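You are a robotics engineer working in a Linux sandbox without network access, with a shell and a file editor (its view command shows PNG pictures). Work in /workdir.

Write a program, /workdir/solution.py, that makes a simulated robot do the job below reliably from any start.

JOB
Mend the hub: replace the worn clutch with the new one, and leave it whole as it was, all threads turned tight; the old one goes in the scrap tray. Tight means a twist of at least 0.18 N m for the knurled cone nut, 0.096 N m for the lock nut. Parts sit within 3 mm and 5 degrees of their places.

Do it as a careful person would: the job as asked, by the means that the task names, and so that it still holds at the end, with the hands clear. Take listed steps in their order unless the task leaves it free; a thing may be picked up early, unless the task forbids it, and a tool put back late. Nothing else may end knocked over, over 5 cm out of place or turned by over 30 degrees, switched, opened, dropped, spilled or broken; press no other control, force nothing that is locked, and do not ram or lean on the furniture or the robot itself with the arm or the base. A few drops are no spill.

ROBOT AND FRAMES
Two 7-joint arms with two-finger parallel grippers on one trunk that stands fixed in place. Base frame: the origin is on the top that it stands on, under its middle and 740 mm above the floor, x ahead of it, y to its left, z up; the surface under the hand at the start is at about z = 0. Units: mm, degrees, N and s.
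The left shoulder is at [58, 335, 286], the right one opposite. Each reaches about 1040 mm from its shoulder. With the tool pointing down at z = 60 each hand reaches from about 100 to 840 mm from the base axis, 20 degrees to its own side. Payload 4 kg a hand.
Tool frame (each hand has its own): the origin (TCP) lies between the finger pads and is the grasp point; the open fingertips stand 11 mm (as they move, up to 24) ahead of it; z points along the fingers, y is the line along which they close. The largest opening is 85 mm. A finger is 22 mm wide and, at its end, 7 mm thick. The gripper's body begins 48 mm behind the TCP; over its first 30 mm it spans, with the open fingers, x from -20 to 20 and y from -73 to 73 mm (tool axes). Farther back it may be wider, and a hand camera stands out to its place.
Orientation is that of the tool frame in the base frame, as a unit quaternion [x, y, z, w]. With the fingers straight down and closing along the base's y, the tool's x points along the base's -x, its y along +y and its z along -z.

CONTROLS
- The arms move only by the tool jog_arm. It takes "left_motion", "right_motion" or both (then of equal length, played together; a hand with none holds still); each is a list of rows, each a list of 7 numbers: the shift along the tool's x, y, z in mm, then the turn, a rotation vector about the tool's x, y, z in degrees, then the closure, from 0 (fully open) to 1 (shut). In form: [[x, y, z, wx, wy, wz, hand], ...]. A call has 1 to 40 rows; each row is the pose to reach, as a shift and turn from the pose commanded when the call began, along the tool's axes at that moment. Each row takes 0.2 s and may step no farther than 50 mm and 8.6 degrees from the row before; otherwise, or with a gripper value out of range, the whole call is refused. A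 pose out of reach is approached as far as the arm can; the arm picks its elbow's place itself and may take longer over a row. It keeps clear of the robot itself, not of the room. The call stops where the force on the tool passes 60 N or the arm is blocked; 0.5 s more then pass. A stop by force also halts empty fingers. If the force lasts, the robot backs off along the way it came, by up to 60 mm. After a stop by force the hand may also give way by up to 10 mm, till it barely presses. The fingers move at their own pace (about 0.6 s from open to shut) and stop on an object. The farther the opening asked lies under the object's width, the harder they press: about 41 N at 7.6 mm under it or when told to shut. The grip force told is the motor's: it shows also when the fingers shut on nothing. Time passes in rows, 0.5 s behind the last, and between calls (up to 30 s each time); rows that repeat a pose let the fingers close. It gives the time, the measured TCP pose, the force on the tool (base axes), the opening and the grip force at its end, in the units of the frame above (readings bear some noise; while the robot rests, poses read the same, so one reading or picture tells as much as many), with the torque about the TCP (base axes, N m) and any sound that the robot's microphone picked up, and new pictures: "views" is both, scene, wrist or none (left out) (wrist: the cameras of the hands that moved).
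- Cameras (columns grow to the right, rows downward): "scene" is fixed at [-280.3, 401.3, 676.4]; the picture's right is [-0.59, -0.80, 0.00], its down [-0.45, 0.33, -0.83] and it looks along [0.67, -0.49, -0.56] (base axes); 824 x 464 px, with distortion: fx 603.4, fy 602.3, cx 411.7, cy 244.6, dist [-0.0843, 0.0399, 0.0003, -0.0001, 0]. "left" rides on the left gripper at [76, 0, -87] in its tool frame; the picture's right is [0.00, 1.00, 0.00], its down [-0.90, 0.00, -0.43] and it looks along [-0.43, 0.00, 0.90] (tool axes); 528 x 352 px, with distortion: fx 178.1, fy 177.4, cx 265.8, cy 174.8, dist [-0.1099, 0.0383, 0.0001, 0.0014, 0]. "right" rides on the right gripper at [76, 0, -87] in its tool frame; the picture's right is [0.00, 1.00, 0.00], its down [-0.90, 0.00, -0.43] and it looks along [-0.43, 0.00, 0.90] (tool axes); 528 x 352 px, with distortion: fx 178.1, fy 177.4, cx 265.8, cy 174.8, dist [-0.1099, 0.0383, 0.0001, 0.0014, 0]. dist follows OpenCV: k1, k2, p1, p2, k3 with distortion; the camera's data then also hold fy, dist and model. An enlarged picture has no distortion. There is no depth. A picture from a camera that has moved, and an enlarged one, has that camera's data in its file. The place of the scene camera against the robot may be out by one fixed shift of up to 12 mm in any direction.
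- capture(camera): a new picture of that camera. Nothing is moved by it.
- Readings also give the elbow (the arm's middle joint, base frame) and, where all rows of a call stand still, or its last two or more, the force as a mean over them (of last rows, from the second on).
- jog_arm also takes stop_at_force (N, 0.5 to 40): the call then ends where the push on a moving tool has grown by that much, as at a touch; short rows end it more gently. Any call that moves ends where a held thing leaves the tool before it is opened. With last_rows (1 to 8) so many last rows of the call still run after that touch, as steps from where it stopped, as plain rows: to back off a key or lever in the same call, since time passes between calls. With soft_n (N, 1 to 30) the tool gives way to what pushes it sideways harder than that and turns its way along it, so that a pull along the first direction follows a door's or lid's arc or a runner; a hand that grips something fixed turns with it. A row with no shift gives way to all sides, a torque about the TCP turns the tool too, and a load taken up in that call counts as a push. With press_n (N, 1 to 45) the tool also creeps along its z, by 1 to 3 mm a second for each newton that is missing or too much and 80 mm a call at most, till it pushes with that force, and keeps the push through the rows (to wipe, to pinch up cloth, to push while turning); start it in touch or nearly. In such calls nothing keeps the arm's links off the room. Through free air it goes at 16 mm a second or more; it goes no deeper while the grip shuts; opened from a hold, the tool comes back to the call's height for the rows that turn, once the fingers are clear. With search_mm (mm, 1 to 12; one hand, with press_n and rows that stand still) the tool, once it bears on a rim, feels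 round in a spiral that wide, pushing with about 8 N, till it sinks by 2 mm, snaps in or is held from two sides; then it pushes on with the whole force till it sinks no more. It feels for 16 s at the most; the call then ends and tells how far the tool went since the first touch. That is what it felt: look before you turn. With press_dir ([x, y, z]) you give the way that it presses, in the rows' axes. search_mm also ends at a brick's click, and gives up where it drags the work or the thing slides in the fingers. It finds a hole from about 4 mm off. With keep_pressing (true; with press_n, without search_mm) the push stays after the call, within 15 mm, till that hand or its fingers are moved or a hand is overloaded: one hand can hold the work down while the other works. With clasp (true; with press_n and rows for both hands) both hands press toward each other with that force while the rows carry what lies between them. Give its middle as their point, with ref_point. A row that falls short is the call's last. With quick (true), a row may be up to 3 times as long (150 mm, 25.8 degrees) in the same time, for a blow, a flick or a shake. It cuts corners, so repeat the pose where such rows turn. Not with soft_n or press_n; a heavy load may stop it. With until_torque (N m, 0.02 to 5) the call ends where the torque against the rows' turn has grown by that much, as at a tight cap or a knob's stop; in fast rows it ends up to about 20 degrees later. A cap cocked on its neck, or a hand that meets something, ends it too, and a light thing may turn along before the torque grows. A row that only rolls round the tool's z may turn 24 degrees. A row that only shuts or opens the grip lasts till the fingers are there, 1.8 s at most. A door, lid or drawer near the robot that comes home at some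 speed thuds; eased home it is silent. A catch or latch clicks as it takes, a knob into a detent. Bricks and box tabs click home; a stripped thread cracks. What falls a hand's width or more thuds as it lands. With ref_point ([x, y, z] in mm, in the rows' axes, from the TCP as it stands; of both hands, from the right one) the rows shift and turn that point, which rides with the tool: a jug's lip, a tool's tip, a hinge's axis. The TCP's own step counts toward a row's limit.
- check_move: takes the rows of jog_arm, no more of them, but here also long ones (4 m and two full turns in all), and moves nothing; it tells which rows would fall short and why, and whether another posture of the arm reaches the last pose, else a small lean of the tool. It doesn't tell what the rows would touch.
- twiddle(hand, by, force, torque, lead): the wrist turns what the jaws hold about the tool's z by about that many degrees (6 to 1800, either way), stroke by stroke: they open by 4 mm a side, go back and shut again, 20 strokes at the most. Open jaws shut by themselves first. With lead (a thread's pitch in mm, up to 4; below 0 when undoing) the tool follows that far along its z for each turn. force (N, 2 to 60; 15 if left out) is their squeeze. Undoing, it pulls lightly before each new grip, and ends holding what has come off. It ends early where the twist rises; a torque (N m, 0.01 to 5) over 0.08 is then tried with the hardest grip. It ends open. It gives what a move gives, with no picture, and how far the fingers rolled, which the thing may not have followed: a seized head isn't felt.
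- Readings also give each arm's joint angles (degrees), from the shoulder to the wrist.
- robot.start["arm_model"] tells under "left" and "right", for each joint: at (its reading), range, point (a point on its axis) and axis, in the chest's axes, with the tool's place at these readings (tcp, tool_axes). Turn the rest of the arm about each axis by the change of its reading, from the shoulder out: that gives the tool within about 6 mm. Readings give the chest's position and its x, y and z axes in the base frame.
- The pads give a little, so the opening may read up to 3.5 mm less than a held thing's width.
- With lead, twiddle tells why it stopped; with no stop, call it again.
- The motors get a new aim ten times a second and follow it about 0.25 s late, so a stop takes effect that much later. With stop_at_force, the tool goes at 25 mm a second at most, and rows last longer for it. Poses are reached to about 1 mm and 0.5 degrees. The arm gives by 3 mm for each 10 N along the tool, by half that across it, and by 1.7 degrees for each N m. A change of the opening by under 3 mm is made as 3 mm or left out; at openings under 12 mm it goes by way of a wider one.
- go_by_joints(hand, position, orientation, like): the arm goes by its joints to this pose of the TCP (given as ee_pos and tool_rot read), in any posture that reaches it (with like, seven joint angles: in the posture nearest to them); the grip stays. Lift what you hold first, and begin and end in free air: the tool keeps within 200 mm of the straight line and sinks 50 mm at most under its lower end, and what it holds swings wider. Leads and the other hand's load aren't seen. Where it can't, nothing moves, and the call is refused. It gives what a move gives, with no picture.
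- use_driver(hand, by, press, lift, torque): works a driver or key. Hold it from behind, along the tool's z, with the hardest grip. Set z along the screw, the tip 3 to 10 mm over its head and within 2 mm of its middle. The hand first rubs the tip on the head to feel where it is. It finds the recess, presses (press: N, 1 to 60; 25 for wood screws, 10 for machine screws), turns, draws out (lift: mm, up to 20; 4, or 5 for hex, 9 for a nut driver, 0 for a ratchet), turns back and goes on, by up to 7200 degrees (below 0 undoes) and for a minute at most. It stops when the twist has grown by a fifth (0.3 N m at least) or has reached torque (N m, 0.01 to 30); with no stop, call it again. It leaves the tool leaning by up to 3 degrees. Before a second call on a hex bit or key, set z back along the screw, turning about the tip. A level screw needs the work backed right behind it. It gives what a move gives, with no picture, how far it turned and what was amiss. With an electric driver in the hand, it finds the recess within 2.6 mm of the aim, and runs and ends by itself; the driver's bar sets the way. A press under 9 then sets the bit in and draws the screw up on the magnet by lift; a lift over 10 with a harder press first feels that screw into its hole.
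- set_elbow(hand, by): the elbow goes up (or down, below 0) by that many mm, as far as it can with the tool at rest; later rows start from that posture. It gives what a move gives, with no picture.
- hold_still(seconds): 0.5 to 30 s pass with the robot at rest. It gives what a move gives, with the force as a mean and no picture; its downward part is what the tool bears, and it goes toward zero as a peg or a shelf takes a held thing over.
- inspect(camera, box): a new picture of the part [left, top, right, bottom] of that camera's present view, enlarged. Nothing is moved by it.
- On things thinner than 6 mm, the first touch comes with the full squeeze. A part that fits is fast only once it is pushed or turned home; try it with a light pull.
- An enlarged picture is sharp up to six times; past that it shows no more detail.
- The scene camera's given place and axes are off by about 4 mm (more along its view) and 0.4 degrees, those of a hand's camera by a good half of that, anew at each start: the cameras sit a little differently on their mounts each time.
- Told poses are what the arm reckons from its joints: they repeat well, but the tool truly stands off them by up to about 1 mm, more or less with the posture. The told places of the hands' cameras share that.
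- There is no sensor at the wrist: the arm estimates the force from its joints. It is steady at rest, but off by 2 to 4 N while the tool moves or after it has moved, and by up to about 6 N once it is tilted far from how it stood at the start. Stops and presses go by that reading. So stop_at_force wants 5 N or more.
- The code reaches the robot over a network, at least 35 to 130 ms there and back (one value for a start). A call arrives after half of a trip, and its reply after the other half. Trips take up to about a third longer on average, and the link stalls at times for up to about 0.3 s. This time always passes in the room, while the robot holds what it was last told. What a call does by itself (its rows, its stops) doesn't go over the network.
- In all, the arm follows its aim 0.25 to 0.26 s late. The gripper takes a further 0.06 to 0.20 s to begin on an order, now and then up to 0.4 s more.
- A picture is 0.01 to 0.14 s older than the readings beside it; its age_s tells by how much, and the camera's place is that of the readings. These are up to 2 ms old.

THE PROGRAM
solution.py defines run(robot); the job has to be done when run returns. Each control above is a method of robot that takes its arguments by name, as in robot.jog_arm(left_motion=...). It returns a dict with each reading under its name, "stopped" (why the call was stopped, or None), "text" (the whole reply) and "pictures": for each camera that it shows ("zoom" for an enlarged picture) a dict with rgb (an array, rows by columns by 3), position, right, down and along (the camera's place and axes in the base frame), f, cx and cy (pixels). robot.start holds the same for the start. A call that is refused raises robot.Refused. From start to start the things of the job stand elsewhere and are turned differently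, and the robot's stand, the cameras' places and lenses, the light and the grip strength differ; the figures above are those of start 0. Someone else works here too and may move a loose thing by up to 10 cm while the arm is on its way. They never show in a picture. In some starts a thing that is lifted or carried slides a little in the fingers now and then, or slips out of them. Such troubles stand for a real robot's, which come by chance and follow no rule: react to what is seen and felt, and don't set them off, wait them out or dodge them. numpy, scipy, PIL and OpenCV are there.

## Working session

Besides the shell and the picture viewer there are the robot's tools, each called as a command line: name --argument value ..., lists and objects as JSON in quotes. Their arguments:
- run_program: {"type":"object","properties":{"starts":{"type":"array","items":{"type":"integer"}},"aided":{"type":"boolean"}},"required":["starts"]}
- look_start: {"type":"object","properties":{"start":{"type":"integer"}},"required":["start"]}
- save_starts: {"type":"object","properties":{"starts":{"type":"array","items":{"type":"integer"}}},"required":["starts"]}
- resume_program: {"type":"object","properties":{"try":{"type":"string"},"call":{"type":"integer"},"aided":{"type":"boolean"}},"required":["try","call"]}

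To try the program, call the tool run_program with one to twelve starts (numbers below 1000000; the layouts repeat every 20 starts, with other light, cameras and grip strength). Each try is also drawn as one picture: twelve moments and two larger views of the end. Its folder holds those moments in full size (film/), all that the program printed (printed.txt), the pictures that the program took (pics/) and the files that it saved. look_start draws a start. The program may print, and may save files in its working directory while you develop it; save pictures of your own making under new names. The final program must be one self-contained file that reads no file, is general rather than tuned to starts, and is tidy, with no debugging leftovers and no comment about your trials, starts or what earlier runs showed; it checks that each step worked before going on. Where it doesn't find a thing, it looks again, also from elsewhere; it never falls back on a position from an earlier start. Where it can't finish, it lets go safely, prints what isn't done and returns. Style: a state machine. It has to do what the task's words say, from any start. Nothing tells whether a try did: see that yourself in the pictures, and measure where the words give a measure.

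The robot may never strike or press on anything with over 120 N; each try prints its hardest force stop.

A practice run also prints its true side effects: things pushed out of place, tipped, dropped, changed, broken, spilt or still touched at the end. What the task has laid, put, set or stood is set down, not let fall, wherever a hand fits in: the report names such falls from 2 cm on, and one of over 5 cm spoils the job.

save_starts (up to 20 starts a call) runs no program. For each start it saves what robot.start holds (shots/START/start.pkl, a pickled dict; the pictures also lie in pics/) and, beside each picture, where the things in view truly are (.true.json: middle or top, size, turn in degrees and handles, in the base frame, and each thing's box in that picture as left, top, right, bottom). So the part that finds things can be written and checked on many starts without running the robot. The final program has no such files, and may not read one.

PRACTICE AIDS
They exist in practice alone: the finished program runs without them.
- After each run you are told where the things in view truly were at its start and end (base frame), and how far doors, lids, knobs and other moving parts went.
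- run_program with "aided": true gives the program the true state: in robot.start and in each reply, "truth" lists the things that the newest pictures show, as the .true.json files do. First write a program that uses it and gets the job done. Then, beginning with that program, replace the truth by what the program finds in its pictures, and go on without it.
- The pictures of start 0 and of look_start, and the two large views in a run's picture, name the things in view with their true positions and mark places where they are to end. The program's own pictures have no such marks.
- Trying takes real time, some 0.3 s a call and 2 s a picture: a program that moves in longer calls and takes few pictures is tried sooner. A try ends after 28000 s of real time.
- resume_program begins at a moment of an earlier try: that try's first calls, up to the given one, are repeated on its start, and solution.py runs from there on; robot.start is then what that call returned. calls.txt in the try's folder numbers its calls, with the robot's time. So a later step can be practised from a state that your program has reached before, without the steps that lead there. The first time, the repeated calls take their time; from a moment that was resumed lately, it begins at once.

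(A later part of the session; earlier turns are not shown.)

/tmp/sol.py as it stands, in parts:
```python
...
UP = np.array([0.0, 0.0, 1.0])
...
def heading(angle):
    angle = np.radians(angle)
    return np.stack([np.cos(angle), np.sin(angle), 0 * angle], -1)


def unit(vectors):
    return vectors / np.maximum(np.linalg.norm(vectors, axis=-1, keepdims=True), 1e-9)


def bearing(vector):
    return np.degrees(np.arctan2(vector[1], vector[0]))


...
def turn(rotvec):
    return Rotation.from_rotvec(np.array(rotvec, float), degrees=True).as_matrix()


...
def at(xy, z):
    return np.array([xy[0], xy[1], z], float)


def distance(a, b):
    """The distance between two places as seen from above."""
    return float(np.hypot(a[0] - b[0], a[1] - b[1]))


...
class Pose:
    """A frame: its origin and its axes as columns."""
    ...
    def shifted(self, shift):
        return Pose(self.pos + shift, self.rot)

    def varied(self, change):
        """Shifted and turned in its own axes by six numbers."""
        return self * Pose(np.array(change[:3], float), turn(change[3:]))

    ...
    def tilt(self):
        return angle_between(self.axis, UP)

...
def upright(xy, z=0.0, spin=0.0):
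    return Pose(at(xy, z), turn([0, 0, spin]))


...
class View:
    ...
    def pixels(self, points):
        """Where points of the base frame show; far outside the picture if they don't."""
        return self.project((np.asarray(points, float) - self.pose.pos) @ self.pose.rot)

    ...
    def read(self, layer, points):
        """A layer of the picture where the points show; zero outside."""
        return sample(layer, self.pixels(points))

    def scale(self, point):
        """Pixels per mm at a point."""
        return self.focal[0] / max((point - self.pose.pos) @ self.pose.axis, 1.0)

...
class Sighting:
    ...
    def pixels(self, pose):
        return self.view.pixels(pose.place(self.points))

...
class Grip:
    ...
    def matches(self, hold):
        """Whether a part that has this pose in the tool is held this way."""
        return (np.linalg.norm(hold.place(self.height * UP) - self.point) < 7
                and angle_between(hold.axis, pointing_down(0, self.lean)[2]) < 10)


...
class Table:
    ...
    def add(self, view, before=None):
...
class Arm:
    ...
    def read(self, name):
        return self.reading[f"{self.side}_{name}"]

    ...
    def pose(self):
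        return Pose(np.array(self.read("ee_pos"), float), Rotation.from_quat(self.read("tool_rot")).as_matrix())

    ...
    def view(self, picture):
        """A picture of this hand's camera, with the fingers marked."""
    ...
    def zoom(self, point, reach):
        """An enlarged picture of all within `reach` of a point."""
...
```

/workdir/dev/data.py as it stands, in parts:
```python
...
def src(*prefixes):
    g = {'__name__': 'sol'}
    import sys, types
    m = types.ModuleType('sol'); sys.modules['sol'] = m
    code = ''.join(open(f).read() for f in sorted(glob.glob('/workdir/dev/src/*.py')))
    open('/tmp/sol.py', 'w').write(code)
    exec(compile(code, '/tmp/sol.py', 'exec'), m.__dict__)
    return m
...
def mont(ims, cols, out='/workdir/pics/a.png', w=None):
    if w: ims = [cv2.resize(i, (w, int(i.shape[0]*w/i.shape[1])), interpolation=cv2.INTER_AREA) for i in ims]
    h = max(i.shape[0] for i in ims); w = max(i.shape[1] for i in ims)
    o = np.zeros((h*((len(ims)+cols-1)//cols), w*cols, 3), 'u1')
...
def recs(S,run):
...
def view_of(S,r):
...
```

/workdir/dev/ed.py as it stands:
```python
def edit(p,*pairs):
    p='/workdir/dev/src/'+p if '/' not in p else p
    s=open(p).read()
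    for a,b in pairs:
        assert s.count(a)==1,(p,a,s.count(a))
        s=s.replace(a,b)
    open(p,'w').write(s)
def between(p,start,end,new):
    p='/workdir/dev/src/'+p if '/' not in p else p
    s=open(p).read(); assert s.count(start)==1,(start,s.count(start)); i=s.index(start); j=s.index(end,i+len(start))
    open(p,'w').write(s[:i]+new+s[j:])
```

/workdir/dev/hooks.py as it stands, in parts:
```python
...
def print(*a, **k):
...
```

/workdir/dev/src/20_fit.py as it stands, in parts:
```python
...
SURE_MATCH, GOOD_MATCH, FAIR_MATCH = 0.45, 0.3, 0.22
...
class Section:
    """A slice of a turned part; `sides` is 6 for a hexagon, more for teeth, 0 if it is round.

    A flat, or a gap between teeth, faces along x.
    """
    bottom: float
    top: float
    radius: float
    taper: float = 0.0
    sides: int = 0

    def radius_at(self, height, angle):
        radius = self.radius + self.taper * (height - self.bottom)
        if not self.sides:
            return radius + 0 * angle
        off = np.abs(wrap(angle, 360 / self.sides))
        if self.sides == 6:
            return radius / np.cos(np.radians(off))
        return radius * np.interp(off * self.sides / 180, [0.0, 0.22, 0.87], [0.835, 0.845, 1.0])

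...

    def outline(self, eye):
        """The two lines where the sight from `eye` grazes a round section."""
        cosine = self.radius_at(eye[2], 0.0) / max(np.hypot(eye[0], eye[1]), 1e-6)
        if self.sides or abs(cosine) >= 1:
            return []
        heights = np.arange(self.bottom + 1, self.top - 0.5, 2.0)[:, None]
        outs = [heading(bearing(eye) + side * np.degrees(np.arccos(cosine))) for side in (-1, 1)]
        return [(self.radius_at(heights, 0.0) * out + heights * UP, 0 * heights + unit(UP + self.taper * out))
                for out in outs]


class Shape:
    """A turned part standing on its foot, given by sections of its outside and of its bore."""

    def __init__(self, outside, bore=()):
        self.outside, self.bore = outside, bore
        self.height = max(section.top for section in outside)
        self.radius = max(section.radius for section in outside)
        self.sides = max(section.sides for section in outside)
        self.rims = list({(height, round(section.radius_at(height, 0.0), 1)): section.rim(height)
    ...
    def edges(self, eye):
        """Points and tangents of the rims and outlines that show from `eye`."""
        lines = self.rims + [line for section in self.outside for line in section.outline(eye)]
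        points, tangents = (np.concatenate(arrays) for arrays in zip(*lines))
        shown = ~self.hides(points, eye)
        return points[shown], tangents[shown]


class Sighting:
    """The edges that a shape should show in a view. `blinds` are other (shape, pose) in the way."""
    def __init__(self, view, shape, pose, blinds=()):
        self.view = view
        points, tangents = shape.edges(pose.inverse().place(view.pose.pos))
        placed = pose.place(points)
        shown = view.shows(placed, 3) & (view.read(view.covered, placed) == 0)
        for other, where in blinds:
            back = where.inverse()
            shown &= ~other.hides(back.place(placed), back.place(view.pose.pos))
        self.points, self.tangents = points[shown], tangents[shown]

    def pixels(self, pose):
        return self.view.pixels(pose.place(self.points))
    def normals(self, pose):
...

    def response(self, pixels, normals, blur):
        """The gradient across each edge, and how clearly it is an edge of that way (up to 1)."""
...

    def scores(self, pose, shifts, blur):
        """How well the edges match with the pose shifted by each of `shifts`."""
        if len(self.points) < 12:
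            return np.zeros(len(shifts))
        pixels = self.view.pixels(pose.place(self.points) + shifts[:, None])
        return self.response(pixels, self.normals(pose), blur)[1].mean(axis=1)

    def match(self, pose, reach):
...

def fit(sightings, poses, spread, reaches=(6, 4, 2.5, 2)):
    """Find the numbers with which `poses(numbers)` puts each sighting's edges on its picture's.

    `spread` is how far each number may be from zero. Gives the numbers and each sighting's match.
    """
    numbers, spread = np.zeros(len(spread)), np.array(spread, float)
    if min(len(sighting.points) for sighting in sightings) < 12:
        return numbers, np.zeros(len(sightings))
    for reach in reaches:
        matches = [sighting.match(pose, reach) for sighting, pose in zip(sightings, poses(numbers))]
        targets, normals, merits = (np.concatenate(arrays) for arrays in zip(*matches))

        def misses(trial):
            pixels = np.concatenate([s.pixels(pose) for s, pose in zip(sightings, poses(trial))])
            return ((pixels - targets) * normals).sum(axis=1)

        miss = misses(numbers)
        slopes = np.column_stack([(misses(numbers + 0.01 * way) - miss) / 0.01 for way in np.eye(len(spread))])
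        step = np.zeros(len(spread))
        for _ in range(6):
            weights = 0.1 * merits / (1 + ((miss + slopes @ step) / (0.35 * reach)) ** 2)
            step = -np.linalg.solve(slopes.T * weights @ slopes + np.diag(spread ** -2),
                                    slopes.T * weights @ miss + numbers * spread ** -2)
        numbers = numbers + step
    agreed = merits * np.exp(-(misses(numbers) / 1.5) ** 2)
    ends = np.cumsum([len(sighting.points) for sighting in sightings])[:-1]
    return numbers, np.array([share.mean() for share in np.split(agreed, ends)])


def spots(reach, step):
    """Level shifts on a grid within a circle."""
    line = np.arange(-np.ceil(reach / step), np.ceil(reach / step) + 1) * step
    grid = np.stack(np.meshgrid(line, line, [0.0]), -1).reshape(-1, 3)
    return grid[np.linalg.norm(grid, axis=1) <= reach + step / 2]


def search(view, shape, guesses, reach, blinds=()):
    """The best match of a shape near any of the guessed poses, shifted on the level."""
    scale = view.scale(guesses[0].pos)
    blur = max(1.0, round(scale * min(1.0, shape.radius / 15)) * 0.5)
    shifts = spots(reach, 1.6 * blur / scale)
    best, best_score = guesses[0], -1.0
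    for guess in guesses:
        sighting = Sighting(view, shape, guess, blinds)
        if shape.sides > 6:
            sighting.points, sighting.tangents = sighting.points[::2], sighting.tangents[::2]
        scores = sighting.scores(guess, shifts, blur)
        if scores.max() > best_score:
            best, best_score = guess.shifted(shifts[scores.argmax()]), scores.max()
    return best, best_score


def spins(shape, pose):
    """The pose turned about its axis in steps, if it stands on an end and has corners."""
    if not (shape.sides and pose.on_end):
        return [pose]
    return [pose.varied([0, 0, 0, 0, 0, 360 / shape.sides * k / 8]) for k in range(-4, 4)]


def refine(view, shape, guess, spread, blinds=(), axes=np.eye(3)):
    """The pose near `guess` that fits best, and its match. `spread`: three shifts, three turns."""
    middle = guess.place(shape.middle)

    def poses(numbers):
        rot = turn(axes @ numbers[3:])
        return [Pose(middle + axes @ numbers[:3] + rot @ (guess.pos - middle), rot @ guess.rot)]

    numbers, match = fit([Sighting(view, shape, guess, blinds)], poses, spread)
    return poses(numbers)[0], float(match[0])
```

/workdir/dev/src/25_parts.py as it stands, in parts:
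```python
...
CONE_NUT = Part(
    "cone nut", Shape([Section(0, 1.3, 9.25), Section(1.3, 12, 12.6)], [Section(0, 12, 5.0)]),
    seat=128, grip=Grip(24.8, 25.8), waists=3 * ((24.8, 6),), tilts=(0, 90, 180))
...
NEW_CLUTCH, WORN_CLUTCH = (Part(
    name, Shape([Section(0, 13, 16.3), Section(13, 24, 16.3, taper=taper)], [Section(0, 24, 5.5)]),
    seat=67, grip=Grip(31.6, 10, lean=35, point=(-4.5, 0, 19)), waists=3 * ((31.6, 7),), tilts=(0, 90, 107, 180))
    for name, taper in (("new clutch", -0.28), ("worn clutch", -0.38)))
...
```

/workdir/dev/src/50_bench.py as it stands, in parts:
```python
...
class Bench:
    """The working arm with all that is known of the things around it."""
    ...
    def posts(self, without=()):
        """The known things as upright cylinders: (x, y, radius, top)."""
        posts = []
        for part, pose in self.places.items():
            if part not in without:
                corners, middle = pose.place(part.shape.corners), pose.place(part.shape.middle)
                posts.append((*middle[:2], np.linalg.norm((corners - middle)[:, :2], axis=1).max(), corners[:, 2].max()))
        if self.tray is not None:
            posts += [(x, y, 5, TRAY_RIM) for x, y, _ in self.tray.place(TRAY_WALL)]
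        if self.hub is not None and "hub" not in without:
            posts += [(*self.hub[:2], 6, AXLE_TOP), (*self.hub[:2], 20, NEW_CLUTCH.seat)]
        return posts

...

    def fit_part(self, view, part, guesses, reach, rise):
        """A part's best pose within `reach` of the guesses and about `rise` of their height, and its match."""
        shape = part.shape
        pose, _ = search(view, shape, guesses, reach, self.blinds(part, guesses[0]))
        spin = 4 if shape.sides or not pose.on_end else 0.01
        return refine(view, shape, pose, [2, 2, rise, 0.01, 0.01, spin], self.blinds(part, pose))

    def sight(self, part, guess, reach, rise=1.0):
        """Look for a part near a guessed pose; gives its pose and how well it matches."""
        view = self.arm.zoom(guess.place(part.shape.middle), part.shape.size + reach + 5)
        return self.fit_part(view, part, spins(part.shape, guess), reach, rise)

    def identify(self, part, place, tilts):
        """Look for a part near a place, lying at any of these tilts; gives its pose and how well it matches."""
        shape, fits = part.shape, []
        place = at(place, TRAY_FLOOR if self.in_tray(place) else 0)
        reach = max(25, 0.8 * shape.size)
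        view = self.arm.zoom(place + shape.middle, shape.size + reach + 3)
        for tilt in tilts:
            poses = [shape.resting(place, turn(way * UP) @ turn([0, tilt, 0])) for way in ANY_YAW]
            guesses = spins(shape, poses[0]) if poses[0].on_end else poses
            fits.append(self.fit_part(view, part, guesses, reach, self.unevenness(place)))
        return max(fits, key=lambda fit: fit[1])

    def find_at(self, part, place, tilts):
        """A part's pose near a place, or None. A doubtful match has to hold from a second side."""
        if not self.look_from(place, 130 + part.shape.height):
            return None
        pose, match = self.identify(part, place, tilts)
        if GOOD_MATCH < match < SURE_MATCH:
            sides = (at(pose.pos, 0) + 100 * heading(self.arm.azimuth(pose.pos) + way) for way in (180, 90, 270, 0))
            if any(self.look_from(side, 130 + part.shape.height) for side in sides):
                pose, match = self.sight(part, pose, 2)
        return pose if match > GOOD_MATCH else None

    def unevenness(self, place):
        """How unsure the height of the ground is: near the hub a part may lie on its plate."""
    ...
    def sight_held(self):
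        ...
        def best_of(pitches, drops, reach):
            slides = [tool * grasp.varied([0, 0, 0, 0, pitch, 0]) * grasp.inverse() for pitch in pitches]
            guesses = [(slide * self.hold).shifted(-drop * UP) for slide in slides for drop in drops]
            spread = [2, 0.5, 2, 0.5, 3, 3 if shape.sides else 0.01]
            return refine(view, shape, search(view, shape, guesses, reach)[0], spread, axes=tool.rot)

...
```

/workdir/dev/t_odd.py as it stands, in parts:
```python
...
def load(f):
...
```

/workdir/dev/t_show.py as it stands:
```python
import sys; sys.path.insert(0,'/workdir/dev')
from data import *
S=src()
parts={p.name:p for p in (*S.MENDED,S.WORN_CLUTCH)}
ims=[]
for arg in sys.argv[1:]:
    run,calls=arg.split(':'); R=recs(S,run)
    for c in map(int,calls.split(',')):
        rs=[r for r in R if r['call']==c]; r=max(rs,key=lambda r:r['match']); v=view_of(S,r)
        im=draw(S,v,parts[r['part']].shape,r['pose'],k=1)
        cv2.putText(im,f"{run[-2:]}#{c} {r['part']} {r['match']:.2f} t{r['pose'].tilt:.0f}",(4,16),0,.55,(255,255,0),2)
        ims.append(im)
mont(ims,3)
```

```bash
cd /workdir && sed -n '/STATE pick_up #518/,/STATE search_for #539/p' runs/022_start41/log.txt | cut -c1-200; echo; grep -m1 -B14 "can't rise" runs/022_start40/log.txt | cut -c1-260;  sed -n '/STATE pick_up #794/,/STATE search_for #818/p' runs/022_start40/log.txt | cut -c1-200
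```

```text
STATE pick_up #518 t=829 stack=3 held=None
  #519 jog1 t=831 p=[119.6 124.2 142. ] yaw=100 ln=11.9 F=[-1 -1  0] w=42.3 g=0 q3567=[-4, -4, 34, 23] ez=668 
  #521 jog7 t=834 p=[111.1 183.4 141.3] yaw=140 ln=-0.1 F=[-1 -2  0] w=42.3 g=0 q3567=[-12, 9, 57, 49] ez=620 
  #522 jog2 t=835 p=[111.3 183.5  83.2] yaw=140 ln=-0.2 F=[ 0 -2  0] w=42.3 g=0 q3567=[-10, 9, 49, 48] ez=598 
   APPROACH n=2 got=0
   #524 SEE cone nut table m=0.50 [110.1 182.7  12.6] tilt=90 az=140 err=[1.1 1.7 0.6] ttilt=90 tyaw=50.0 
  #525 jog7 t=838 p=[110.  182.4  52.4] yaw=140 ln=-0.2 F=[-1 -2  1] w=42.3 g=0 q3567=[-9, 10, 45, 48] ez=584 
  #526 jog1 t=839 p=[110.  182.5  52.9] yaw=140 ln=-0.1 F=[-1 -2  1] w=42.3 g=0 q3567=[-10, 10, 45, 48] ez=584 
  #528 jog6 t=842 p=[109.8 182.6  27.7] yaw=140 ln=-0.2 F=[ 0 -2  0] w=42.3 g=0 q3567=[-9, 10, 42, 47] ez=571 
  #530 jog1 t=844 p=[109.8 182.7  28. ] yaw=140 ln=-0.1 F=[ 0 -2  1] w=25.5 g=41 q3567=[-9, 10, 42, 47] ez=571 
  #531 jog5 t=846 p=[110.2 182.6  53.2] yaw=140 ln=-0.1 F=[-1 -2  0] w=25.5 g=40 q3567=[-10, 10, 45, 47] ez=584 
STATE set_down #531 t=846 stack=3 held=cone nut
  #533 jog1 t=847 p=[110.1 182.2  58.5] yaw=140 ln=-0.1 F=[ 0 -2  0] w=25.5 g=40 q3567=[-10, 10, 46, 48] ez=587 
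  #534 jog2 t=848 p=[109.7 179.9  57.7] yaw=150 ln=-0.2 F=[-1 -2  0] w=25.5 g=40 q3567=[-13, 13, 46, 55] ez=586 
   APPROACH n=24 got=0
   #536 SEE cone nut held m=0.56 [111.  180.1  41.3] tilt=92 az=150 err=[ 2.   1.1 -0.7] ttilt=90 tyaw=60.0 seen-hold=[-1.1  0.7  1.1] pitch=-1.5 true-hold=[ 0.1 -1.2  0.4]
  #537 jog7 t=852 p=[109.8 180.5  27.9] yaw=150 ln=-0.2 F=[-2 -3  2] w=25.5 g=40 q3567=[-11, 13, 42, 55] ez=571 stopped in row 7 : TOUCH 
  #538 jog1 t=853 p=[109.8 180.5  27.8] yaw=150 ln=-0.2 F=[-2 -2  1] w=42.3 g=0 q3567=[-11, 13, 42, 55] ez=571 
  #539 jog3 t=854 p=[110.6 179.6  82.9] yaw=150 ln=-0.2 F=[ 0 -1  0] w=42.3 g=0 q3567=[-13, 12, 49, 56] ez=598 
STATE search_for #539 t=854 stack=3 held=None

  #315 check : row 1 (row 1: joint 4 at its end (1 is at the shoulder); short by 21.0 mm and 0.0 degrees; another po
  #316 check : row 1 (row 1: joint 4 at its end (1 is at the shoulder); short by 21.0 mm and 0.0 degrees; another po
  #317 check : row 1 (row 1: joint 4 at its end (1 is at the shoulder); short by 21.0 mm and 0.0 degrees; another po
  #318 check : row 1 (row 1: joint 4 at its end (1 is at the shoulder); short by 21.0 mm and 0.0 degrees; another po
  #319 check : row 1 (row 1: joint 4 at its end (1 is at the shoulder); short by 21.0 mm and 0.0 degrees; another po
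  #320 check : row 1 (row 1: joint 4 at its end (1 is at the shoulder); short by 18.0 mm and 0.0 degrees; another po
  #321 check : row 1 (row 1: joint 4 at its end (1 is at the shoulder); short by 18.0 mm and 0.0 degrees; another po
  #322 check : row 1 (row 1: joint 4 at its end (1 is at the shoulder); short by 18.0 mm and 0.0 degrees; another po
  #323 check : row 1 (row 1: joint 4 at its end (1 is at the shoulder); short by 18.0 mm and 0.0 degrees; another po
  #324 check : row 1 (row 1: joint 4 at its end (1 is at the shoulder); short by 18.0 mm and 0.0 degrees; another po
  #325 check : row 1 (row 1: joint 4 at its end (1 is at the shoulder); short by 18.0 mm and 0.0 degrees; another po
  #326 check : row 1 (row 1: joint 4 at its end (1 is at the shoulder); short by 18.0 mm and 0.0 degrees; another po
  #327 check : row 1 (row 1: joint 4 at its end (1 is at the shoulder); short by 18.0 mm and 0.0 degrees; another po
  #328 jog9 t=514 p=[278.2 289.1 308.8] yaw=161 ln=0.0 F=[ 1 -1  0] w=32.9 g=39 q3567=[-31, 31, 116, 90] ez=479 
TROUBLE scrap the arm can't rise
STATE pick_up #794 t=725 stack=0 held=None
  #795 jog1 t=729 p=[ 342.2 -119.   154.5] yaw=60 ln=12.1 F=[ 0 -1 -1] w=49.3 g=0 q3567=[5, -14, 30, 40] ez=697 
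  #797 jog1 t=730 p=[ 342.1 -118.6  194.7] yaw=60 ln=12.1 F=[ 1  1 -1] w=49.3 g=0 q3567=[5, -10, 39, 36] ez=703 
  #798 jog11 t=732 p=[355.1 -95.4 193.5] yaw=125 ln=-10.0 F=[0 0 0] w=49.3 g=0 q3567=[-5, 14, 56, 70] ez=685 
  #799 jog11 t=735 p=[368.7 -73.1 194.5] yaw=190 ln=-32.0 F=[2 0 0] w=49.3 g=0 q3567=[-6, 58, 29, 83] ez=700 
  #800 jog3 t=737 p=[368.9 -73.3  84.4] yaw=190 ln=-31.9 F=[ 2  0 -1] w=49.3 g=0 q3567=[-7, 110, 28, 26] ez=653 
   APPROACH n=3 got=0
   #802 SEE new clutch table m=0.51 [375.1 -71.9  12. ] tilt=180 az=-180 err=[-2.9 -0.9 -0. ] ttilt=180 tyaw=-158.0 
  #803 jog7 t=740 p=[367.4 -72.7  54.2] yaw=190 ln=-31.9 F=[ 2  1 -1] w=49.3 g=0 q3567=[-10, 119, 34, 15] ez=627 
  #804 jog1 t=741 p=[367.5 -72.6  54.6] yaw=190 ln=-31.9 F=[ 3  1 -1] w=49.3 g=0 q3567=[-10, 119, 34, 15] ez=628 
  #806 jog6 t=744 p=[367.4 -73.   29.4] yaw=190 ln=-31.9 F=[ 1  0 -1] w=49.3 g=0 q3567=[-13, 125, 38, 9] ez=602 
  #808 jog1 t=746 p=[367.3 -72.8  29.8] yaw=190 ln=-31.9 F=[ 1  0 -1] w=32.9 g=39 q3567=[-13, 125, 38, 9] ez=603 
  #809 jog6 t=748 p=[368.  -73.1  54.6] yaw=190 ln=-31.9 F=[1 1 0] w=32.9 g=39 q3567=[-10, 120, 33, 15] ez=628 
STATE set_down #809 t=748 stack=0 held=new clutch
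  #811 jog5 t=750 p=[367.9 -73.  177.9] yaw=190 ln=-31.9 F=[ 2  0 -2] w=32.9 g=39 q3567=[-11, 66, 28, 74] ez=696 
  #812 jog15 t=754 p=[ 324.1 -167.5  177.9] yaw=150 ln=45.0 F=[-2  0 -1] w=32.9 g=39 q3567=[-29, -13, 76, 141] ez=613 
  #813 jog5 t=756 p=[ 323.7 -167.9   58.1] yaw=150 ln=44.9 F=[-1 -2 -3] w=32.9 g=39 q3567=[-27, -9, 61, 144] ez=539 
   APPROACH n=13 got=0
   #815 SEE new clutch held m=0.40 [ 309.8 -160.4   46.3] tilt=104 az=150 err=[-1.2 -0.4  2.3] ttilt=103 tyaw=-166.0 seen-hold=[ 0.1 -0.4  0.1] pitch=-0.6 true-hold=[-2.1  0.5  1.1]
   #815 SEE new clutch held m=0.36 [ 309.2 -160.8   41.7] tilt=105 az=150 err=[-1.8 -0.8 -2.3] ttilt=103 tyaw=-166.0 seen-hold=[-3.  -1.1  3.6] pitch=-1.4 true-hold=[-2.1  0.5  1.1]
  #816 jog7 t=759 p=[ 323.4 -167.4   29.9] yaw=150 ln=44.9 F=[-2 -2 -2] w=32.9 g=39 q3567=[-26, -8, 58, 145] ez=517 stopped in row 7 : TOUCH 
  #817 jog1 t=761 p=[ 323.2 -167.4   28.7] yaw=150 ln=44.9 F=[-1 -1 -2] w=49.7 g=0 q3567=[-26, -8, 58, 145] ez=516 
  #818 jog3 t=762 p=[ 323.7 -167.9   84.3] yaw=150 ln=44.9 F=[-2 -1 -2] w=50.0 g=0 q3567=[-28, -9, 64, 142] ez=557 
STATE search_for #818 t=762 stack=0 held=None
```

```bash
cd /workdir
cat > dev/t_crop.py <<'E'
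import sys; sys.path.insert(0,'/workdir/dev')
from data import *
S=src()
ims=[]
for arg in sys.argv[1:]:
    run,calls=arg.split(':'); R=recs(S,run)
    for c in map(int,calls.split(',')):
        rs=[r for r in R if r['call']==c]; r=max(rs,key=lambda r:r['match']); v=view_of(S,r)
        t=r['truth']; p=v.pixels(np.array(t['centre'])); s=v.scale(np.array(t['centre'])); k=300/(48*s)
        im=cv2.warpAffine(v.rgb,np.array([[k,0,150-k*p[0]],[0,k,150-k*p[1]]]),(300,300),flags=cv2.INTER_CUBIC)
        cv2.putText(im,f"{run[-2:]}#{c} {r['match']:.2f} t{r['pose'].tilt:.0f}/{t['tilt']}",(4,16),0,.55,(255,255,0),2)
        ims.append(im)
mont(ims,5)
E
grep -h "SEE cone nut" runs/022_start41/log.txt | awk '{print $1,$5,$6,$(NF-1),$NF}' | tail -22 | tr '\n' ';' | cut -c1-900; python3 dev/t_crop.py 022_start41:203,518,524,1599,310,345,382 022_start40:286,290,682,794,802,170,733 022_start43:383
```

```text
#1511 table m=0.48 ttilt=90 tyaw=-19.0;#1523 held m=0.57 -1.7 0.5];#1534 table m=0.22 ttilt=90 tyaw=-19.0;#1534 table m=0.64 ttilt=90 tyaw=-19.0;#1534 table m=0.21 ttilt=90 tyaw=-19.0;#1544 table m=0.50 ttilt=90 tyaw=-19.0;#1557 held m=0.58 -0. ];#1568 table m=0.26 ttilt=90 tyaw=61.0;#1568 table m=0.66 ttilt=90 tyaw=61.0;#1568 table m=0.22 ttilt=90 tyaw=61.0;#1575 table m=0.50 ttilt=90 tyaw=61.0;#1588 held m=0.57 -1. 0.5];#1599 table m=0.25 ttilt=90 tyaw=-40.0;#1599 table m=0.61 ttilt=90 tyaw=-40.0;#1599 table m=0.23 ttilt=90 tyaw=-40.0;#1605 table m=0.52 ttilt=90 tyaw=-40.0;#1622 held m=0.53 -4.1 0.8];#1627 table m=0.53 ttilt=0 tyaw=-68.0;#1634 table m=0.46 ttilt=0 tyaw=-68.0;#1646 held m=0.47 -0.8 0.1];#1654 hub m=0.33 ttilt=0 tyaw=-94.0;#1660 hub m=0.34 ttilt=0 tyaw=-94.0;Traceback (most recent call last):
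  File "/workdir/dev/t_crop.py", line 9, in <module>
    t=r['truth']; p=v.pixels(np.array(t['centre'])); s=v.scale(np.array(t['centre'])); k=300/(48*s)
                                      ~^^^^^^^^^^
TypeError: 'NoneType' object is not subscriptable
```

```bash
cd /workdir && sed -i "s/t=r\['truth'\]; p=/t=r['truth'] or dict(centre=r['pose'].place([0,0,10]),tilt=None); p=/" dev/t_crop.py && python3 dev/t_crop.py 022_start41:203,518,524,1599,310,345,382 022_start40:286,290,682,794,802,170,733 022_start43:383
```

```text
(no output)
```

View /workdir/pics/a.png

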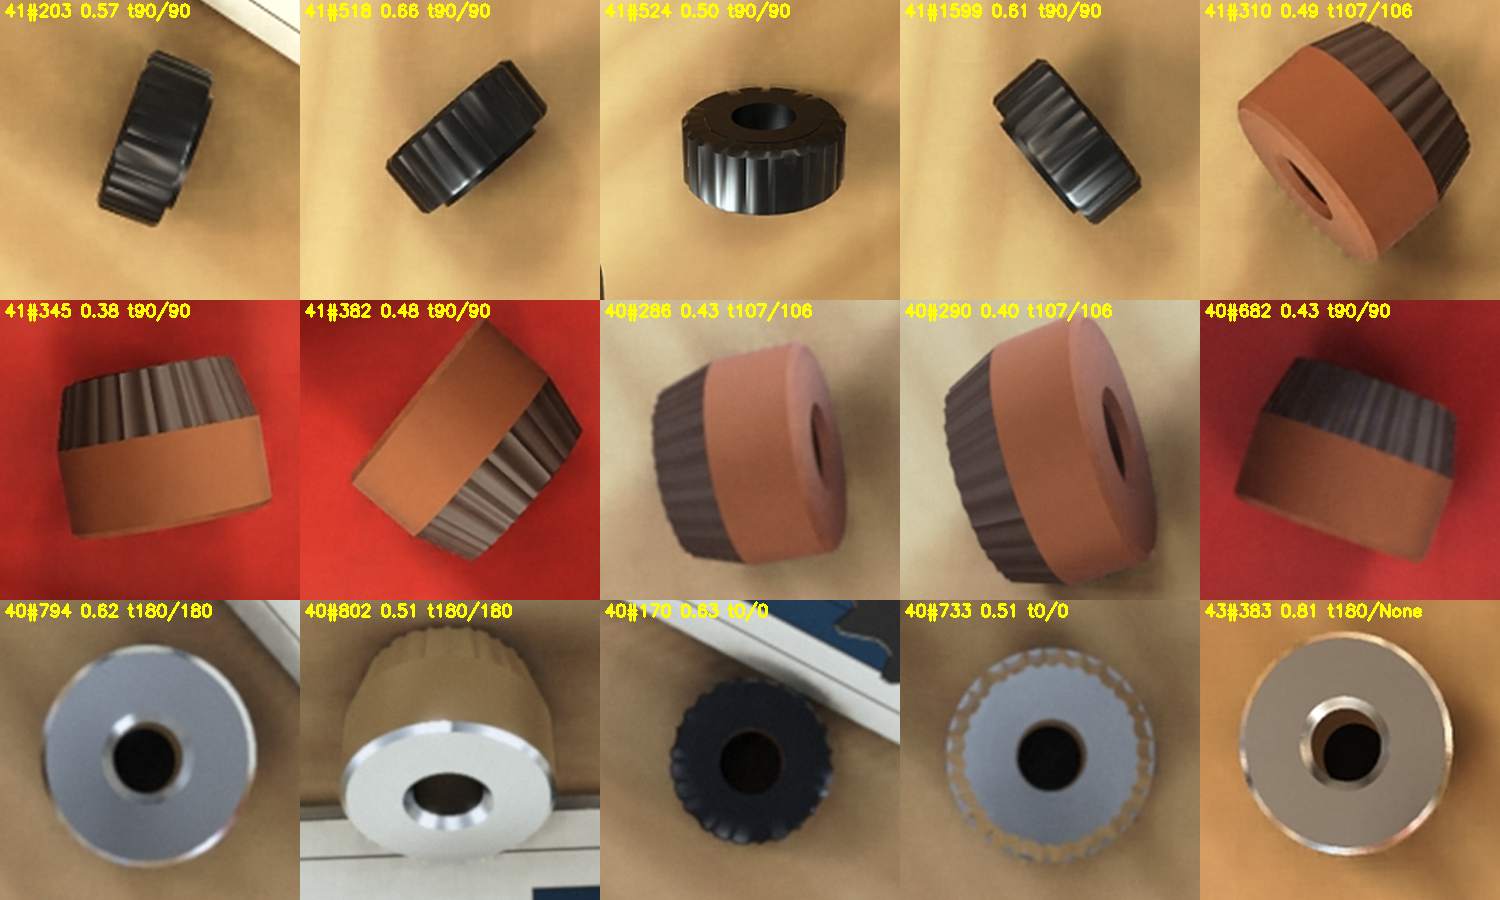

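```bash
cd /workdir && cp -r dev/src dev/src_v4 && python3 - <<'E'
import sys; sys.path.insert(0,'dev')
from ed import *
edit('20_fit.py',
("""    taper: float = 0.0
    sides: int = 0
""","""    taper: float = 0.0
    sides: int = 0
    ribbed: bool = False
"""))
between('20_fit.py','    def outline(self, eye):','class Shape:','''    def lines(self, eye):
        """The edges that run along it: a hexagon's corners, or where the sight from `eye` grazes it, and ribs."""
        cosine = self.radius_at(eye[2], 0.0) / max(np.hypot(eye[0], eye[1]), 1e-6)
        graze = np.degrees(np.arccos(np.clip(cosine, -1, 1)))
        if self.sides:
            angles = np.arange(30, 360, 60) if self.sides == 6 else []
        else:
            angles = [bearing(eye) + side * graze for side in (-1, 1) if abs(cosine) < 1]
            angles += [bearing(eye) + off for off in range(-165, 180, 30) if self.ribbed and abs(off) < graze - 25]
        heights = np.arange(self.bottom + 1, self.top - 0.5, 1.5)[:, None]
        return [(self.radius_at(heights, angle) * heading(angle) + heights * UP,
                 0 * heights + unit(UP + self.taper * heading(angle))) for angle in angles]


''')
edit('20_fit.py',
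("section.outline(eye)]","section.lines(eye)]"),
("""        self.points, self.tangents = points[shown], tangents[shown]

    def pixels""","""        cells = np.round(view.pixels(placed[shown]) / (1.3 * view.scale(pose.pos)))
        kept = np.flatnonzero(shown)[np.unique(cells @ [1, 1e4], return_index=True)[1]]
        self.points, self.tangents = points[kept], tangents[kept]

    def pixels"""),
("""        return self.response(pixels, self.normals(pose), blur)[1].mean(axis=1)
""","""        normals = self.normals(pose)
        return agreement(self.response(pixels, normals, blur)[1], normals)
"""),
("""def fit(sightings""",'''def agreement(matches, normals):
    """The mean of the edge points' matches, less what comes only from edges of one direction."""
    ways = (normals @ [1, 1j]) ** 2
    return matches.mean(axis=-1) - np.abs(matches @ (ways - ways.mean())) / len(ways)


def fit(sightings'''),
("""    return numbers, np.array([share.mean() for share in np.split(agreed, ends)])""",
"""    return numbers, np.array(list(map(agreement, np.split(agreed, ends), np.split(normals, ends))))"""))
E
sed -n '/^def fit/,$p' dev/src/20_fit.py | head -5; grep -n "fit(" dev/src/*.py; ls runs | grep -E "^0(1[6-9]|2)" | tr '\n' ' '; du -sh runs
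```

```text
def fit(sightings, poses, spread, reaches=(6, 4, 2.5, 2)):
    """Find the numbers with which `poses(numbers)` puts each sighting's edges on its picture's.

    `spread` is how far each number may be from zero. Gives the numbers and each sighting's match.
    """
dev/src/20_fit.py:150:def fit(sightings, poses, spread, reaches=(6, 4, 2.5, 2)):
dev/src/20_fit.py:217:    numbers, match = fit([Sighting(view, shape, guess, blinds)], poses, spread)
016_start26 016_start31 016_start33 016_start37 017_start26 018_start26 019_start26 020_start24 020_start26 020_start29 020_start31 021_start24 021_start26 021_start31 021_start37 022_start40 022_start41 022_start42 022_start43 1.3G	runs
```

```bash
cd /workdir && python3 - <<'E'
import sys; sys.path.insert(0,'dev')
from ed import *
s=open('dev/src/20_fit.py').read()
i=s.index('def fit(sightings')
s=s[:i]+'''def spots(reach, step):
    """Level shifts on a grid within a circle."""
    line = np.arange(-np.ceil(reach / step), np.ceil(reach / step) + 1) * step
    grid = np.stack(np.meshgrid(line, line, [0.0]), -1).reshape(-1, 3)
    return grid[np.linalg.norm(grid, axis=1) <= reach + step / 2]


def search(view, shape, guesses, reach, blinds=()):
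    """The guessed poses, each shifted on the level to where it matches best; the best first."""
    scale = view.scale(guesses[0].pos)
    blur = max(1.0, round(scale * min(1.0, shape.radius / 15)) * 0.5)
    shifts = spots(reach, 1.6 * blur / scale)
    scores = [Sighting(view, shape, guess, blinds).scores(guess, shifts, blur) for guess in guesses]
    return [guesses[k].shifted(shifts[scores[k].argmax()]) for k in np.argsort(-np.max(scores, axis=1))]


def spins(shape, pose):
    """The pose turned about its axis in steps, if it has corners."""
    count = 0 if not shape.sides else 4 if pose.on_end else 1
    return [pose.varied([0, 0, 0, 0, 0, 180 / shape.sides * k / count]) for k in range(-count, count)] or [pose]


def refine(view, shape, guess, spread, blinds=(), axes=np.eye(3)):
    """The pose near `guess` that fits best, and its match. `spread`: how far off three shifts and turns may be."""
    sighting, middle = Sighting(view, shape, guess, blinds), guess.place(shape.middle)
    if len(sighting.points) < 12:
        return guess, 0.0

    def pose(numbers):
        rot = turn(axes @ numbers[3:])
        return Pose(middle + axes @ numbers[:3] + rot @ (guess.pos - middle), rot @ guess.rot)

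    def misses(numbers):
        return ((sighting.pixels(pose(numbers)) - targets) * normals).sum(axis=1)

    best, stiffness = np.zeros(6), np.array(spread, float) ** -2
    for reach in (6, 4, 2.5, 2):
        targets, normals, merits = sighting.match(pose(best), reach)
        miss, step = misses(best), np.zeros(6)
        slopes = np.column_stack([(misses(best + 0.01 * way) - miss) / 0.01 for way in np.eye(6)])
        for _ in range(6):
            weighted = slopes.T * 0.1 * merits / (1 + ((miss + slopes @ step) / (0.35 * reach)) ** 2)
            step = -np.linalg.solve(weighted @ slopes + np.diag(stiffness), weighted @ miss + stiffness * best)
        best = best + step
    return pose(best), float(agreement(merits * np.exp(-(misses(best) / 1.5) ** 2), normals))


'''
open('dev/src/20_fit.py','w').write(s)
edit('25_parts.py',
("Section(1.3, 12, 12.6)]","Section(1.3, 12, 12.6, ribbed=True)]"),
("Section(13, 24, 16.3, taper=taper)]","Section(13, 24, 16.3, taper, ribbed=True)]"),
("tilts=(0, 90, 107, 180)","tilts=(0, 90, 106, 180)"))
between('50_bench.py','    def fit_part(self','    def sight(self','''    def fit_part(self, view, part, guesses, reach, rise, tilt=0.01, tries=1):
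        """A part's best pose within `reach` of the guesses, about `rise` of their height and `tilt` of their tilt."""
        shape, blinds = part.shape, self.blinds(part, guesses[0])
        spread = [2, 2, rise, tilt, tilt, 4 if shape.sides or not guesses[0].on_end else 0.01]
        fits = [refine(view, shape, pose, spread, blinds) for pose in search(view, shape, guesses, reach, blinds)[:tries]]
        return refine(view, shape, max(fits, key=lambda fit: fit[1])[0], spread, blinds)

''')
edit('50_bench.py',("search(view, shape, guesses, reach)[0], spread","search(view, shape, guesses, reach)[0], spread"))
E
cat > dev/t_ident.py <<'E'
# offline identify on all recorded search pictures
import sys, time; sys.path.insert(0,'/workdir/dev')
from data import *
from multiprocessing import Pool
S=src(); parts={p.name:p for p in (*S.MENDED,S.WORN_CLUTCH)}
def cases(runs):
    out=[]
    for run in runs:
        try: R=recs(S,run)
        except Exception as e: print(run,e); continue
        seen=set()
        for r in R:
            if r['state'] in('search_for',) and r['call'] not in seen and r['file'] and 'zoom' in r['file']:
                seen.add(r['call']); out.append(r)
    return out
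def one(r):
    try: v=view_of(S,r)
    except Exception: return None
    part=parts[r['part']]; sh=part.shape
    o,d=v.pose.pos,v.pose.rot@np.r_[(v.size/2-v.centre)/v.focal,1]
    place=S.at(o+d*(sh.height/2-o[2])/d[2],0)
    b=S.Bench.__new__(S.Bench); b.hub=r['hub']; b.places={}; b.tray=S.upright((9e3,0))
    t=r['truth']
    if t and 'scrap tray' in r['truths'] and S.distance(r['truths']['scrap tray']['centre'],place)<55: place[2]=4
    t0=time.time(); fits=b.fits_at(v,part,place,True) ; dt=time.time()-t0
    pose,m=max(fits,key=lambda f:f[1])
    inview=t is not None and S.distance(t['centre'],place)<max(25,.8*sh.size)+3
    return dict(r=r,pose=(pose.pos,pose.rot),m=m,inview=inview,err=np.linalg.norm(pose.place(sh.middle)-t['centre']) if t else None,tt=t and t['tilt'],tilt=pose.tilt,dt=dt,all=[(round(p.tilt),round(q,2)) for p,q in fits])
if __name__=='__main__':
    runs=[os.path.basename(d) for a in sys.argv[1:] for d in sorted(glob.glob('/workdir/runs/'+a))]
    C=cases(runs); 
    keep=[]; last=None
    for r in C:
        key=(r['run'],r['part'],r['truth'] and tuple(np.round(np.array(r['truth']['centre'])/8)),r['truth'] and r['truth']['tilt'])
        if sum(k==key for k,_ in keep)<3 or r['truth'] is None: keep.append((key,r))
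    res=[x for x in Pool(2).map(one,[r for _,r in keep],chunksize=1) if x]
    pickle.dump(res,open('/tmp/ident.pkl','wb'))
    for x in sorted(res,key=lambda x:(x['r']['part'],x['tt'] or 0)):
        if x['inview']: print(x['r']['run'][1:3]+'_'+x['r']['run'][9:],x['r']['call'],x['r']['part'],f"m={x['m']:.2f} t={x['tilt']:.0f}/{x['tt']} e={x['err']:.0f}",'' if x['err']<5 and abs(x['tilt']-x['tt'])<10 else 'BAD',' '.join(f"{a}:{b}" for a,b in x['all']))
    neg=sorted([x for x in res if not x['inview']],key=lambda x:-x['m'])
    print('NEG',len(neg),[(x['r']['run'][1:3]+'_'+x['r']['run'][9:],x['r']['call'],x['r']['part'][:4],round(x['m'],2),round(x['tilt'])) for x in neg[:12]])
    print('time',np.mean([x['dt'] for x in res]))
E
python3 - <<'E'
import sys; sys.path.insert(0,'/workdir/dev')
from ed import *
between('50_bench.py','    def identify(self','    def find_at(self','''    def fits_at(self, view, part, place, fallen):
        """The best fits of a part near a place: upright or, if it may have fallen, however it can rest or lean."""
        shape = part.shape

        def fit(tilts, give):
            ways = [(way, tilt) for tilt in tilts for way in ([0] if tilt % 180 == 0 else np.arange(0, 360, 12))]
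            poses = [spun for way, tilt in ways for spun in spins(shape, Pose(0 * UP, turn(way * UP) @ turn([0, tilt, 0])))]
            guesses = [shape.resting(place, pose.rot) for pose in poses]
            return self.fit_part(view, part, guesses, shape.reach, self.unevenness(place) + give / 3, give, tries=4)

        fits = [fit([tilt], 0.01) for tilt in (part.tilts if fallen else [0])]
        if fallen and max(match for _, match in fits) < SURE_MATCH:
            pose, match = fit([20, 40, 60, 120, 140, 160], 6)
            fits.append((pose, match - 0.06))
        return fits

    def identify(self, part, place, fallen):
        """Look for a part near a place; gives its pose and how well it matches."""
        view = self.arm.zoom(place + part.shape.middle, part.shape.size + part.shape.reach + 3)
        return max(self.fits_at(view, part, place, fallen), key=lambda fit: fit[1])

''')
edit('20_fit.py',("""axis=1).max()

    def resting""","""axis=1).max()
        self.reach = max(25, 0.8 * self.size)

    def resting"""))
E
timeout 570 python3 dev/t_ident.py '022*' | cut -c1-600
```

```text
22_40 170 cone nut m=0.61 t=0/0 e=2  0:0.61 90:0.18 180:0.39
22_42 370 cone nut m=0.72 t=0/0 e=2  0:0.72 90:0.16 180:0.44
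22_43 203 cone nut m=0.69 t=0/0 e=1  0:0.69 90:0.15 180:0.45
22_42 429 cone nut m=0.45 t=42/40 e=3  0:0.2 90:0.17 180:0.23 42:0.45
22_42 433 cone nut m=0.31 t=21/40 e=6 BAD 0:0.18 90:0.14 180:0.18 21:0.31
22_41 203 cone nut m=0.36 t=90/90 e=3  0:0.13 90:0.36 180:0.12 136:0.11
22_41 518 cone nut m=0.54 t=90/90 e=3  0:0.13 90:0.54 180:0.12
22_41 547 cone nut m=0.51 t=90/90 e=2  0:0.15 90:0.51 180:0.15
22_41 577 cone nut m=0.56 t=90/90 e=2  0:0.14 90:0.56 180:0.13
22_41 610 cone nut m=0.54 t=90/90 e=2  0:0.15 90:0.54 180:0.13
22_41 808 cone nut m=0.54 t=90/90 e=2  0:0.16 90:0.54 180:0.14
22_41 940 cone nut m=0.62 t=90/90 e=3  0:0.11 90:0.62 180:0.13
22_41 1105 cone nut m=0.58 t=90/90 e=3  0:0.12 90:0.58 180:0.11
22_41 1171 cone nut m=0.60 t=90/90 e=3  0:0.13 90:0.6 180:0.11
22_41 120 lock nut m=0.86 t=0/0 e=3  0:0.86 90:0.2
22_40 48 new clutch m=0.45 t=0/0 e=1  0:0.45 90:0.1 106:0.19 180:0.35 164:0.27
22_40 733 new clutch m=0.47 t=0/0 e=1  0:0.47 90:0.17 106:0.13 180:0.38
22_41 48 new clutch m=0.52 t=0/0 e=3  0:0.52 90:0.15 106:0.15 180:0.33
22_42 48 new clutch m=0.50 t=0/0 e=1  0:0.5 90:0.16 106:0.16 180:0.41
22_43 48 new clutch m=0.51 t=0/0 e=1  0:0.51 90:0.11 106:0.15 180:0.42
22_43 354 new clutch m=0.53 t=0/0 e=2  0:0.53 90:0.11 106:0.14 180:0.33
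22_40 828 new clutch m=0.29 t=106/106 e=1  0:0.15 90:0.18 106:0.29 180:0.16 159:0.14
22_40 853 new clutch m=0.25 t=106/106 e=4  0:0.15 90:0.16 106:0.25 180:0.18 141:0.15
22_40 857 new clutch m=0.21 t=106/106 e=1  0:0.09 90:0.13 106:0.21 180:0.11 161:0.1
22_43 414 new clutch m=0.31 t=106/106 e=2  0:0.16 90:0.18 106:0.31 180:0.15 159:0.13
22_43 441 new clutch m=0.31 t=106/106 e=3  0:0.16 90:0.19 106:0.31 180:0.19 161:0.11
22_40 794 new clutch m=0.57 t=180/180 e=2  0:0.35 90:0.15 106:0.2 180:0.57
22_42 197 worn clutch m=0.66 t=0/0 e=1  0:0.66 90:0.19 106:0.19 180:0.4
22_42 239 worn clutch m=0.66 t=0/0 e=1  0:0.66 90:0.26 106:0.2 180:0.38
22_40 682 worn clutch m=0.43 t=90/90 e=1  0:0.1 90:0.43 106:0.2 180:0.11 138:0.13
22_40 689 worn clutch m=0.27 t=90/90 e=2  0:0.11 90:0.27 106:0.17 180:0.08 161:0.14
22_41 345 worn clutch m=0.37 t=90/90 e=2  0:0.13 90:0.37 106:0.19 180:0.11 119:0.14
22_41 352 worn clutch m=0.32 t=90/90 e=2  0:0.09 90:0.32 106:0.13 180:0.11 161:0.1
22_41 382 worn clutch m=0.35 t=90/90 e=4  0:0.12 90:0.35 106:0.19 180:0.09 120:0.14
22_40 286 worn clutch m=0.38 t=108/106 e=2  0:0.15 90:0.27 106:0.38 180:0.2 108:0.38
22_40 290 worn clutch m=0.26 t=106/106 e=2  0:0.13 90:0.19 106:0.26 180:0.16 160:0.08
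22_41 310 worn clutch m=0.42 t=106/106 e=3  0:0.15 90:0.23 106:0.42 180:0.15 140:0.17
NEG 12 [('22_43', 383, 'new ', 0.79, 180), ('22_41', 174, 'cone', 0.14, 90), ('22_41', 92, 'lock', 0.12, 90), ('22_40', 142, 'cone', 0.11, 90), ('22_43', 150, 'lock', 0.09, 90), ('22_43', 445, 'new ', 0.08, 106), ('22_41', 284, 'worn', 0.05, 106), ('22_40', 704, 'new ', 0.04, 90), ('22_42', 455, 'cone', 0.03, 90), ('22_43', 102, 'lock', 0.02, 90), ('22_43', 146, 'lock', 0.02, 90), ('22_43', 326, 'new ', 0.01, 90)]
time 12.89122121674674
```

```bash
cd /workdir && cat > dev/t_over.py <<'E'
import sys; sys.path.insert(0,'/workdir/dev')
from data import *
S=src(); parts={p.name:p for p in (*S.MENDED,S.WORN_CLUTCH)}
res=pickle.load(open('/tmp/ident.pkl','rb')); ims=[]
for a in sys.argv[1:]:
    run,c=a.split(':'); x=next(x for x in res if x['r']['run'].endswith(run) and x['r']['call']==int(c))
    v=view_of(S,x['r']); sh=parts[x['r']['part']].shape; pose=S.Pose(*x['pose']); mid=pose.place(sh.middle)
    p=v.pixels(mid); k=400/(2.3*sh.size*v.scale(mid))
    im=cv2.warpAffine(v.rgb,np.array([[k,0,200-k*p[0]],[0,k,200-k*p[1]]]),(400,400),flags=cv2.INTER_CUBIC)
    s=S.Sighting(v,sh,pose); _,_,m=s.match(pose,2)
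    for u,q in zip((s.pixels(pose)-p)*k+200,m): cv2.circle(im,tuple(int(t*16) for t in u),24,(0,255,0) if q>.5 else (255,0,255),-1,cv2.LINE_AA,4)
    cv2.putText(im,f"{a} {x['m']:.2f}",(4,16),0,.55,(255,255,0),2); ims.append(im)
mont(ims,4)
E
python3 dev/t_over.py 40:857 40:828 43:414 40:48 40:689 40:290 41:352 41:203
```

```text
(no output)
```

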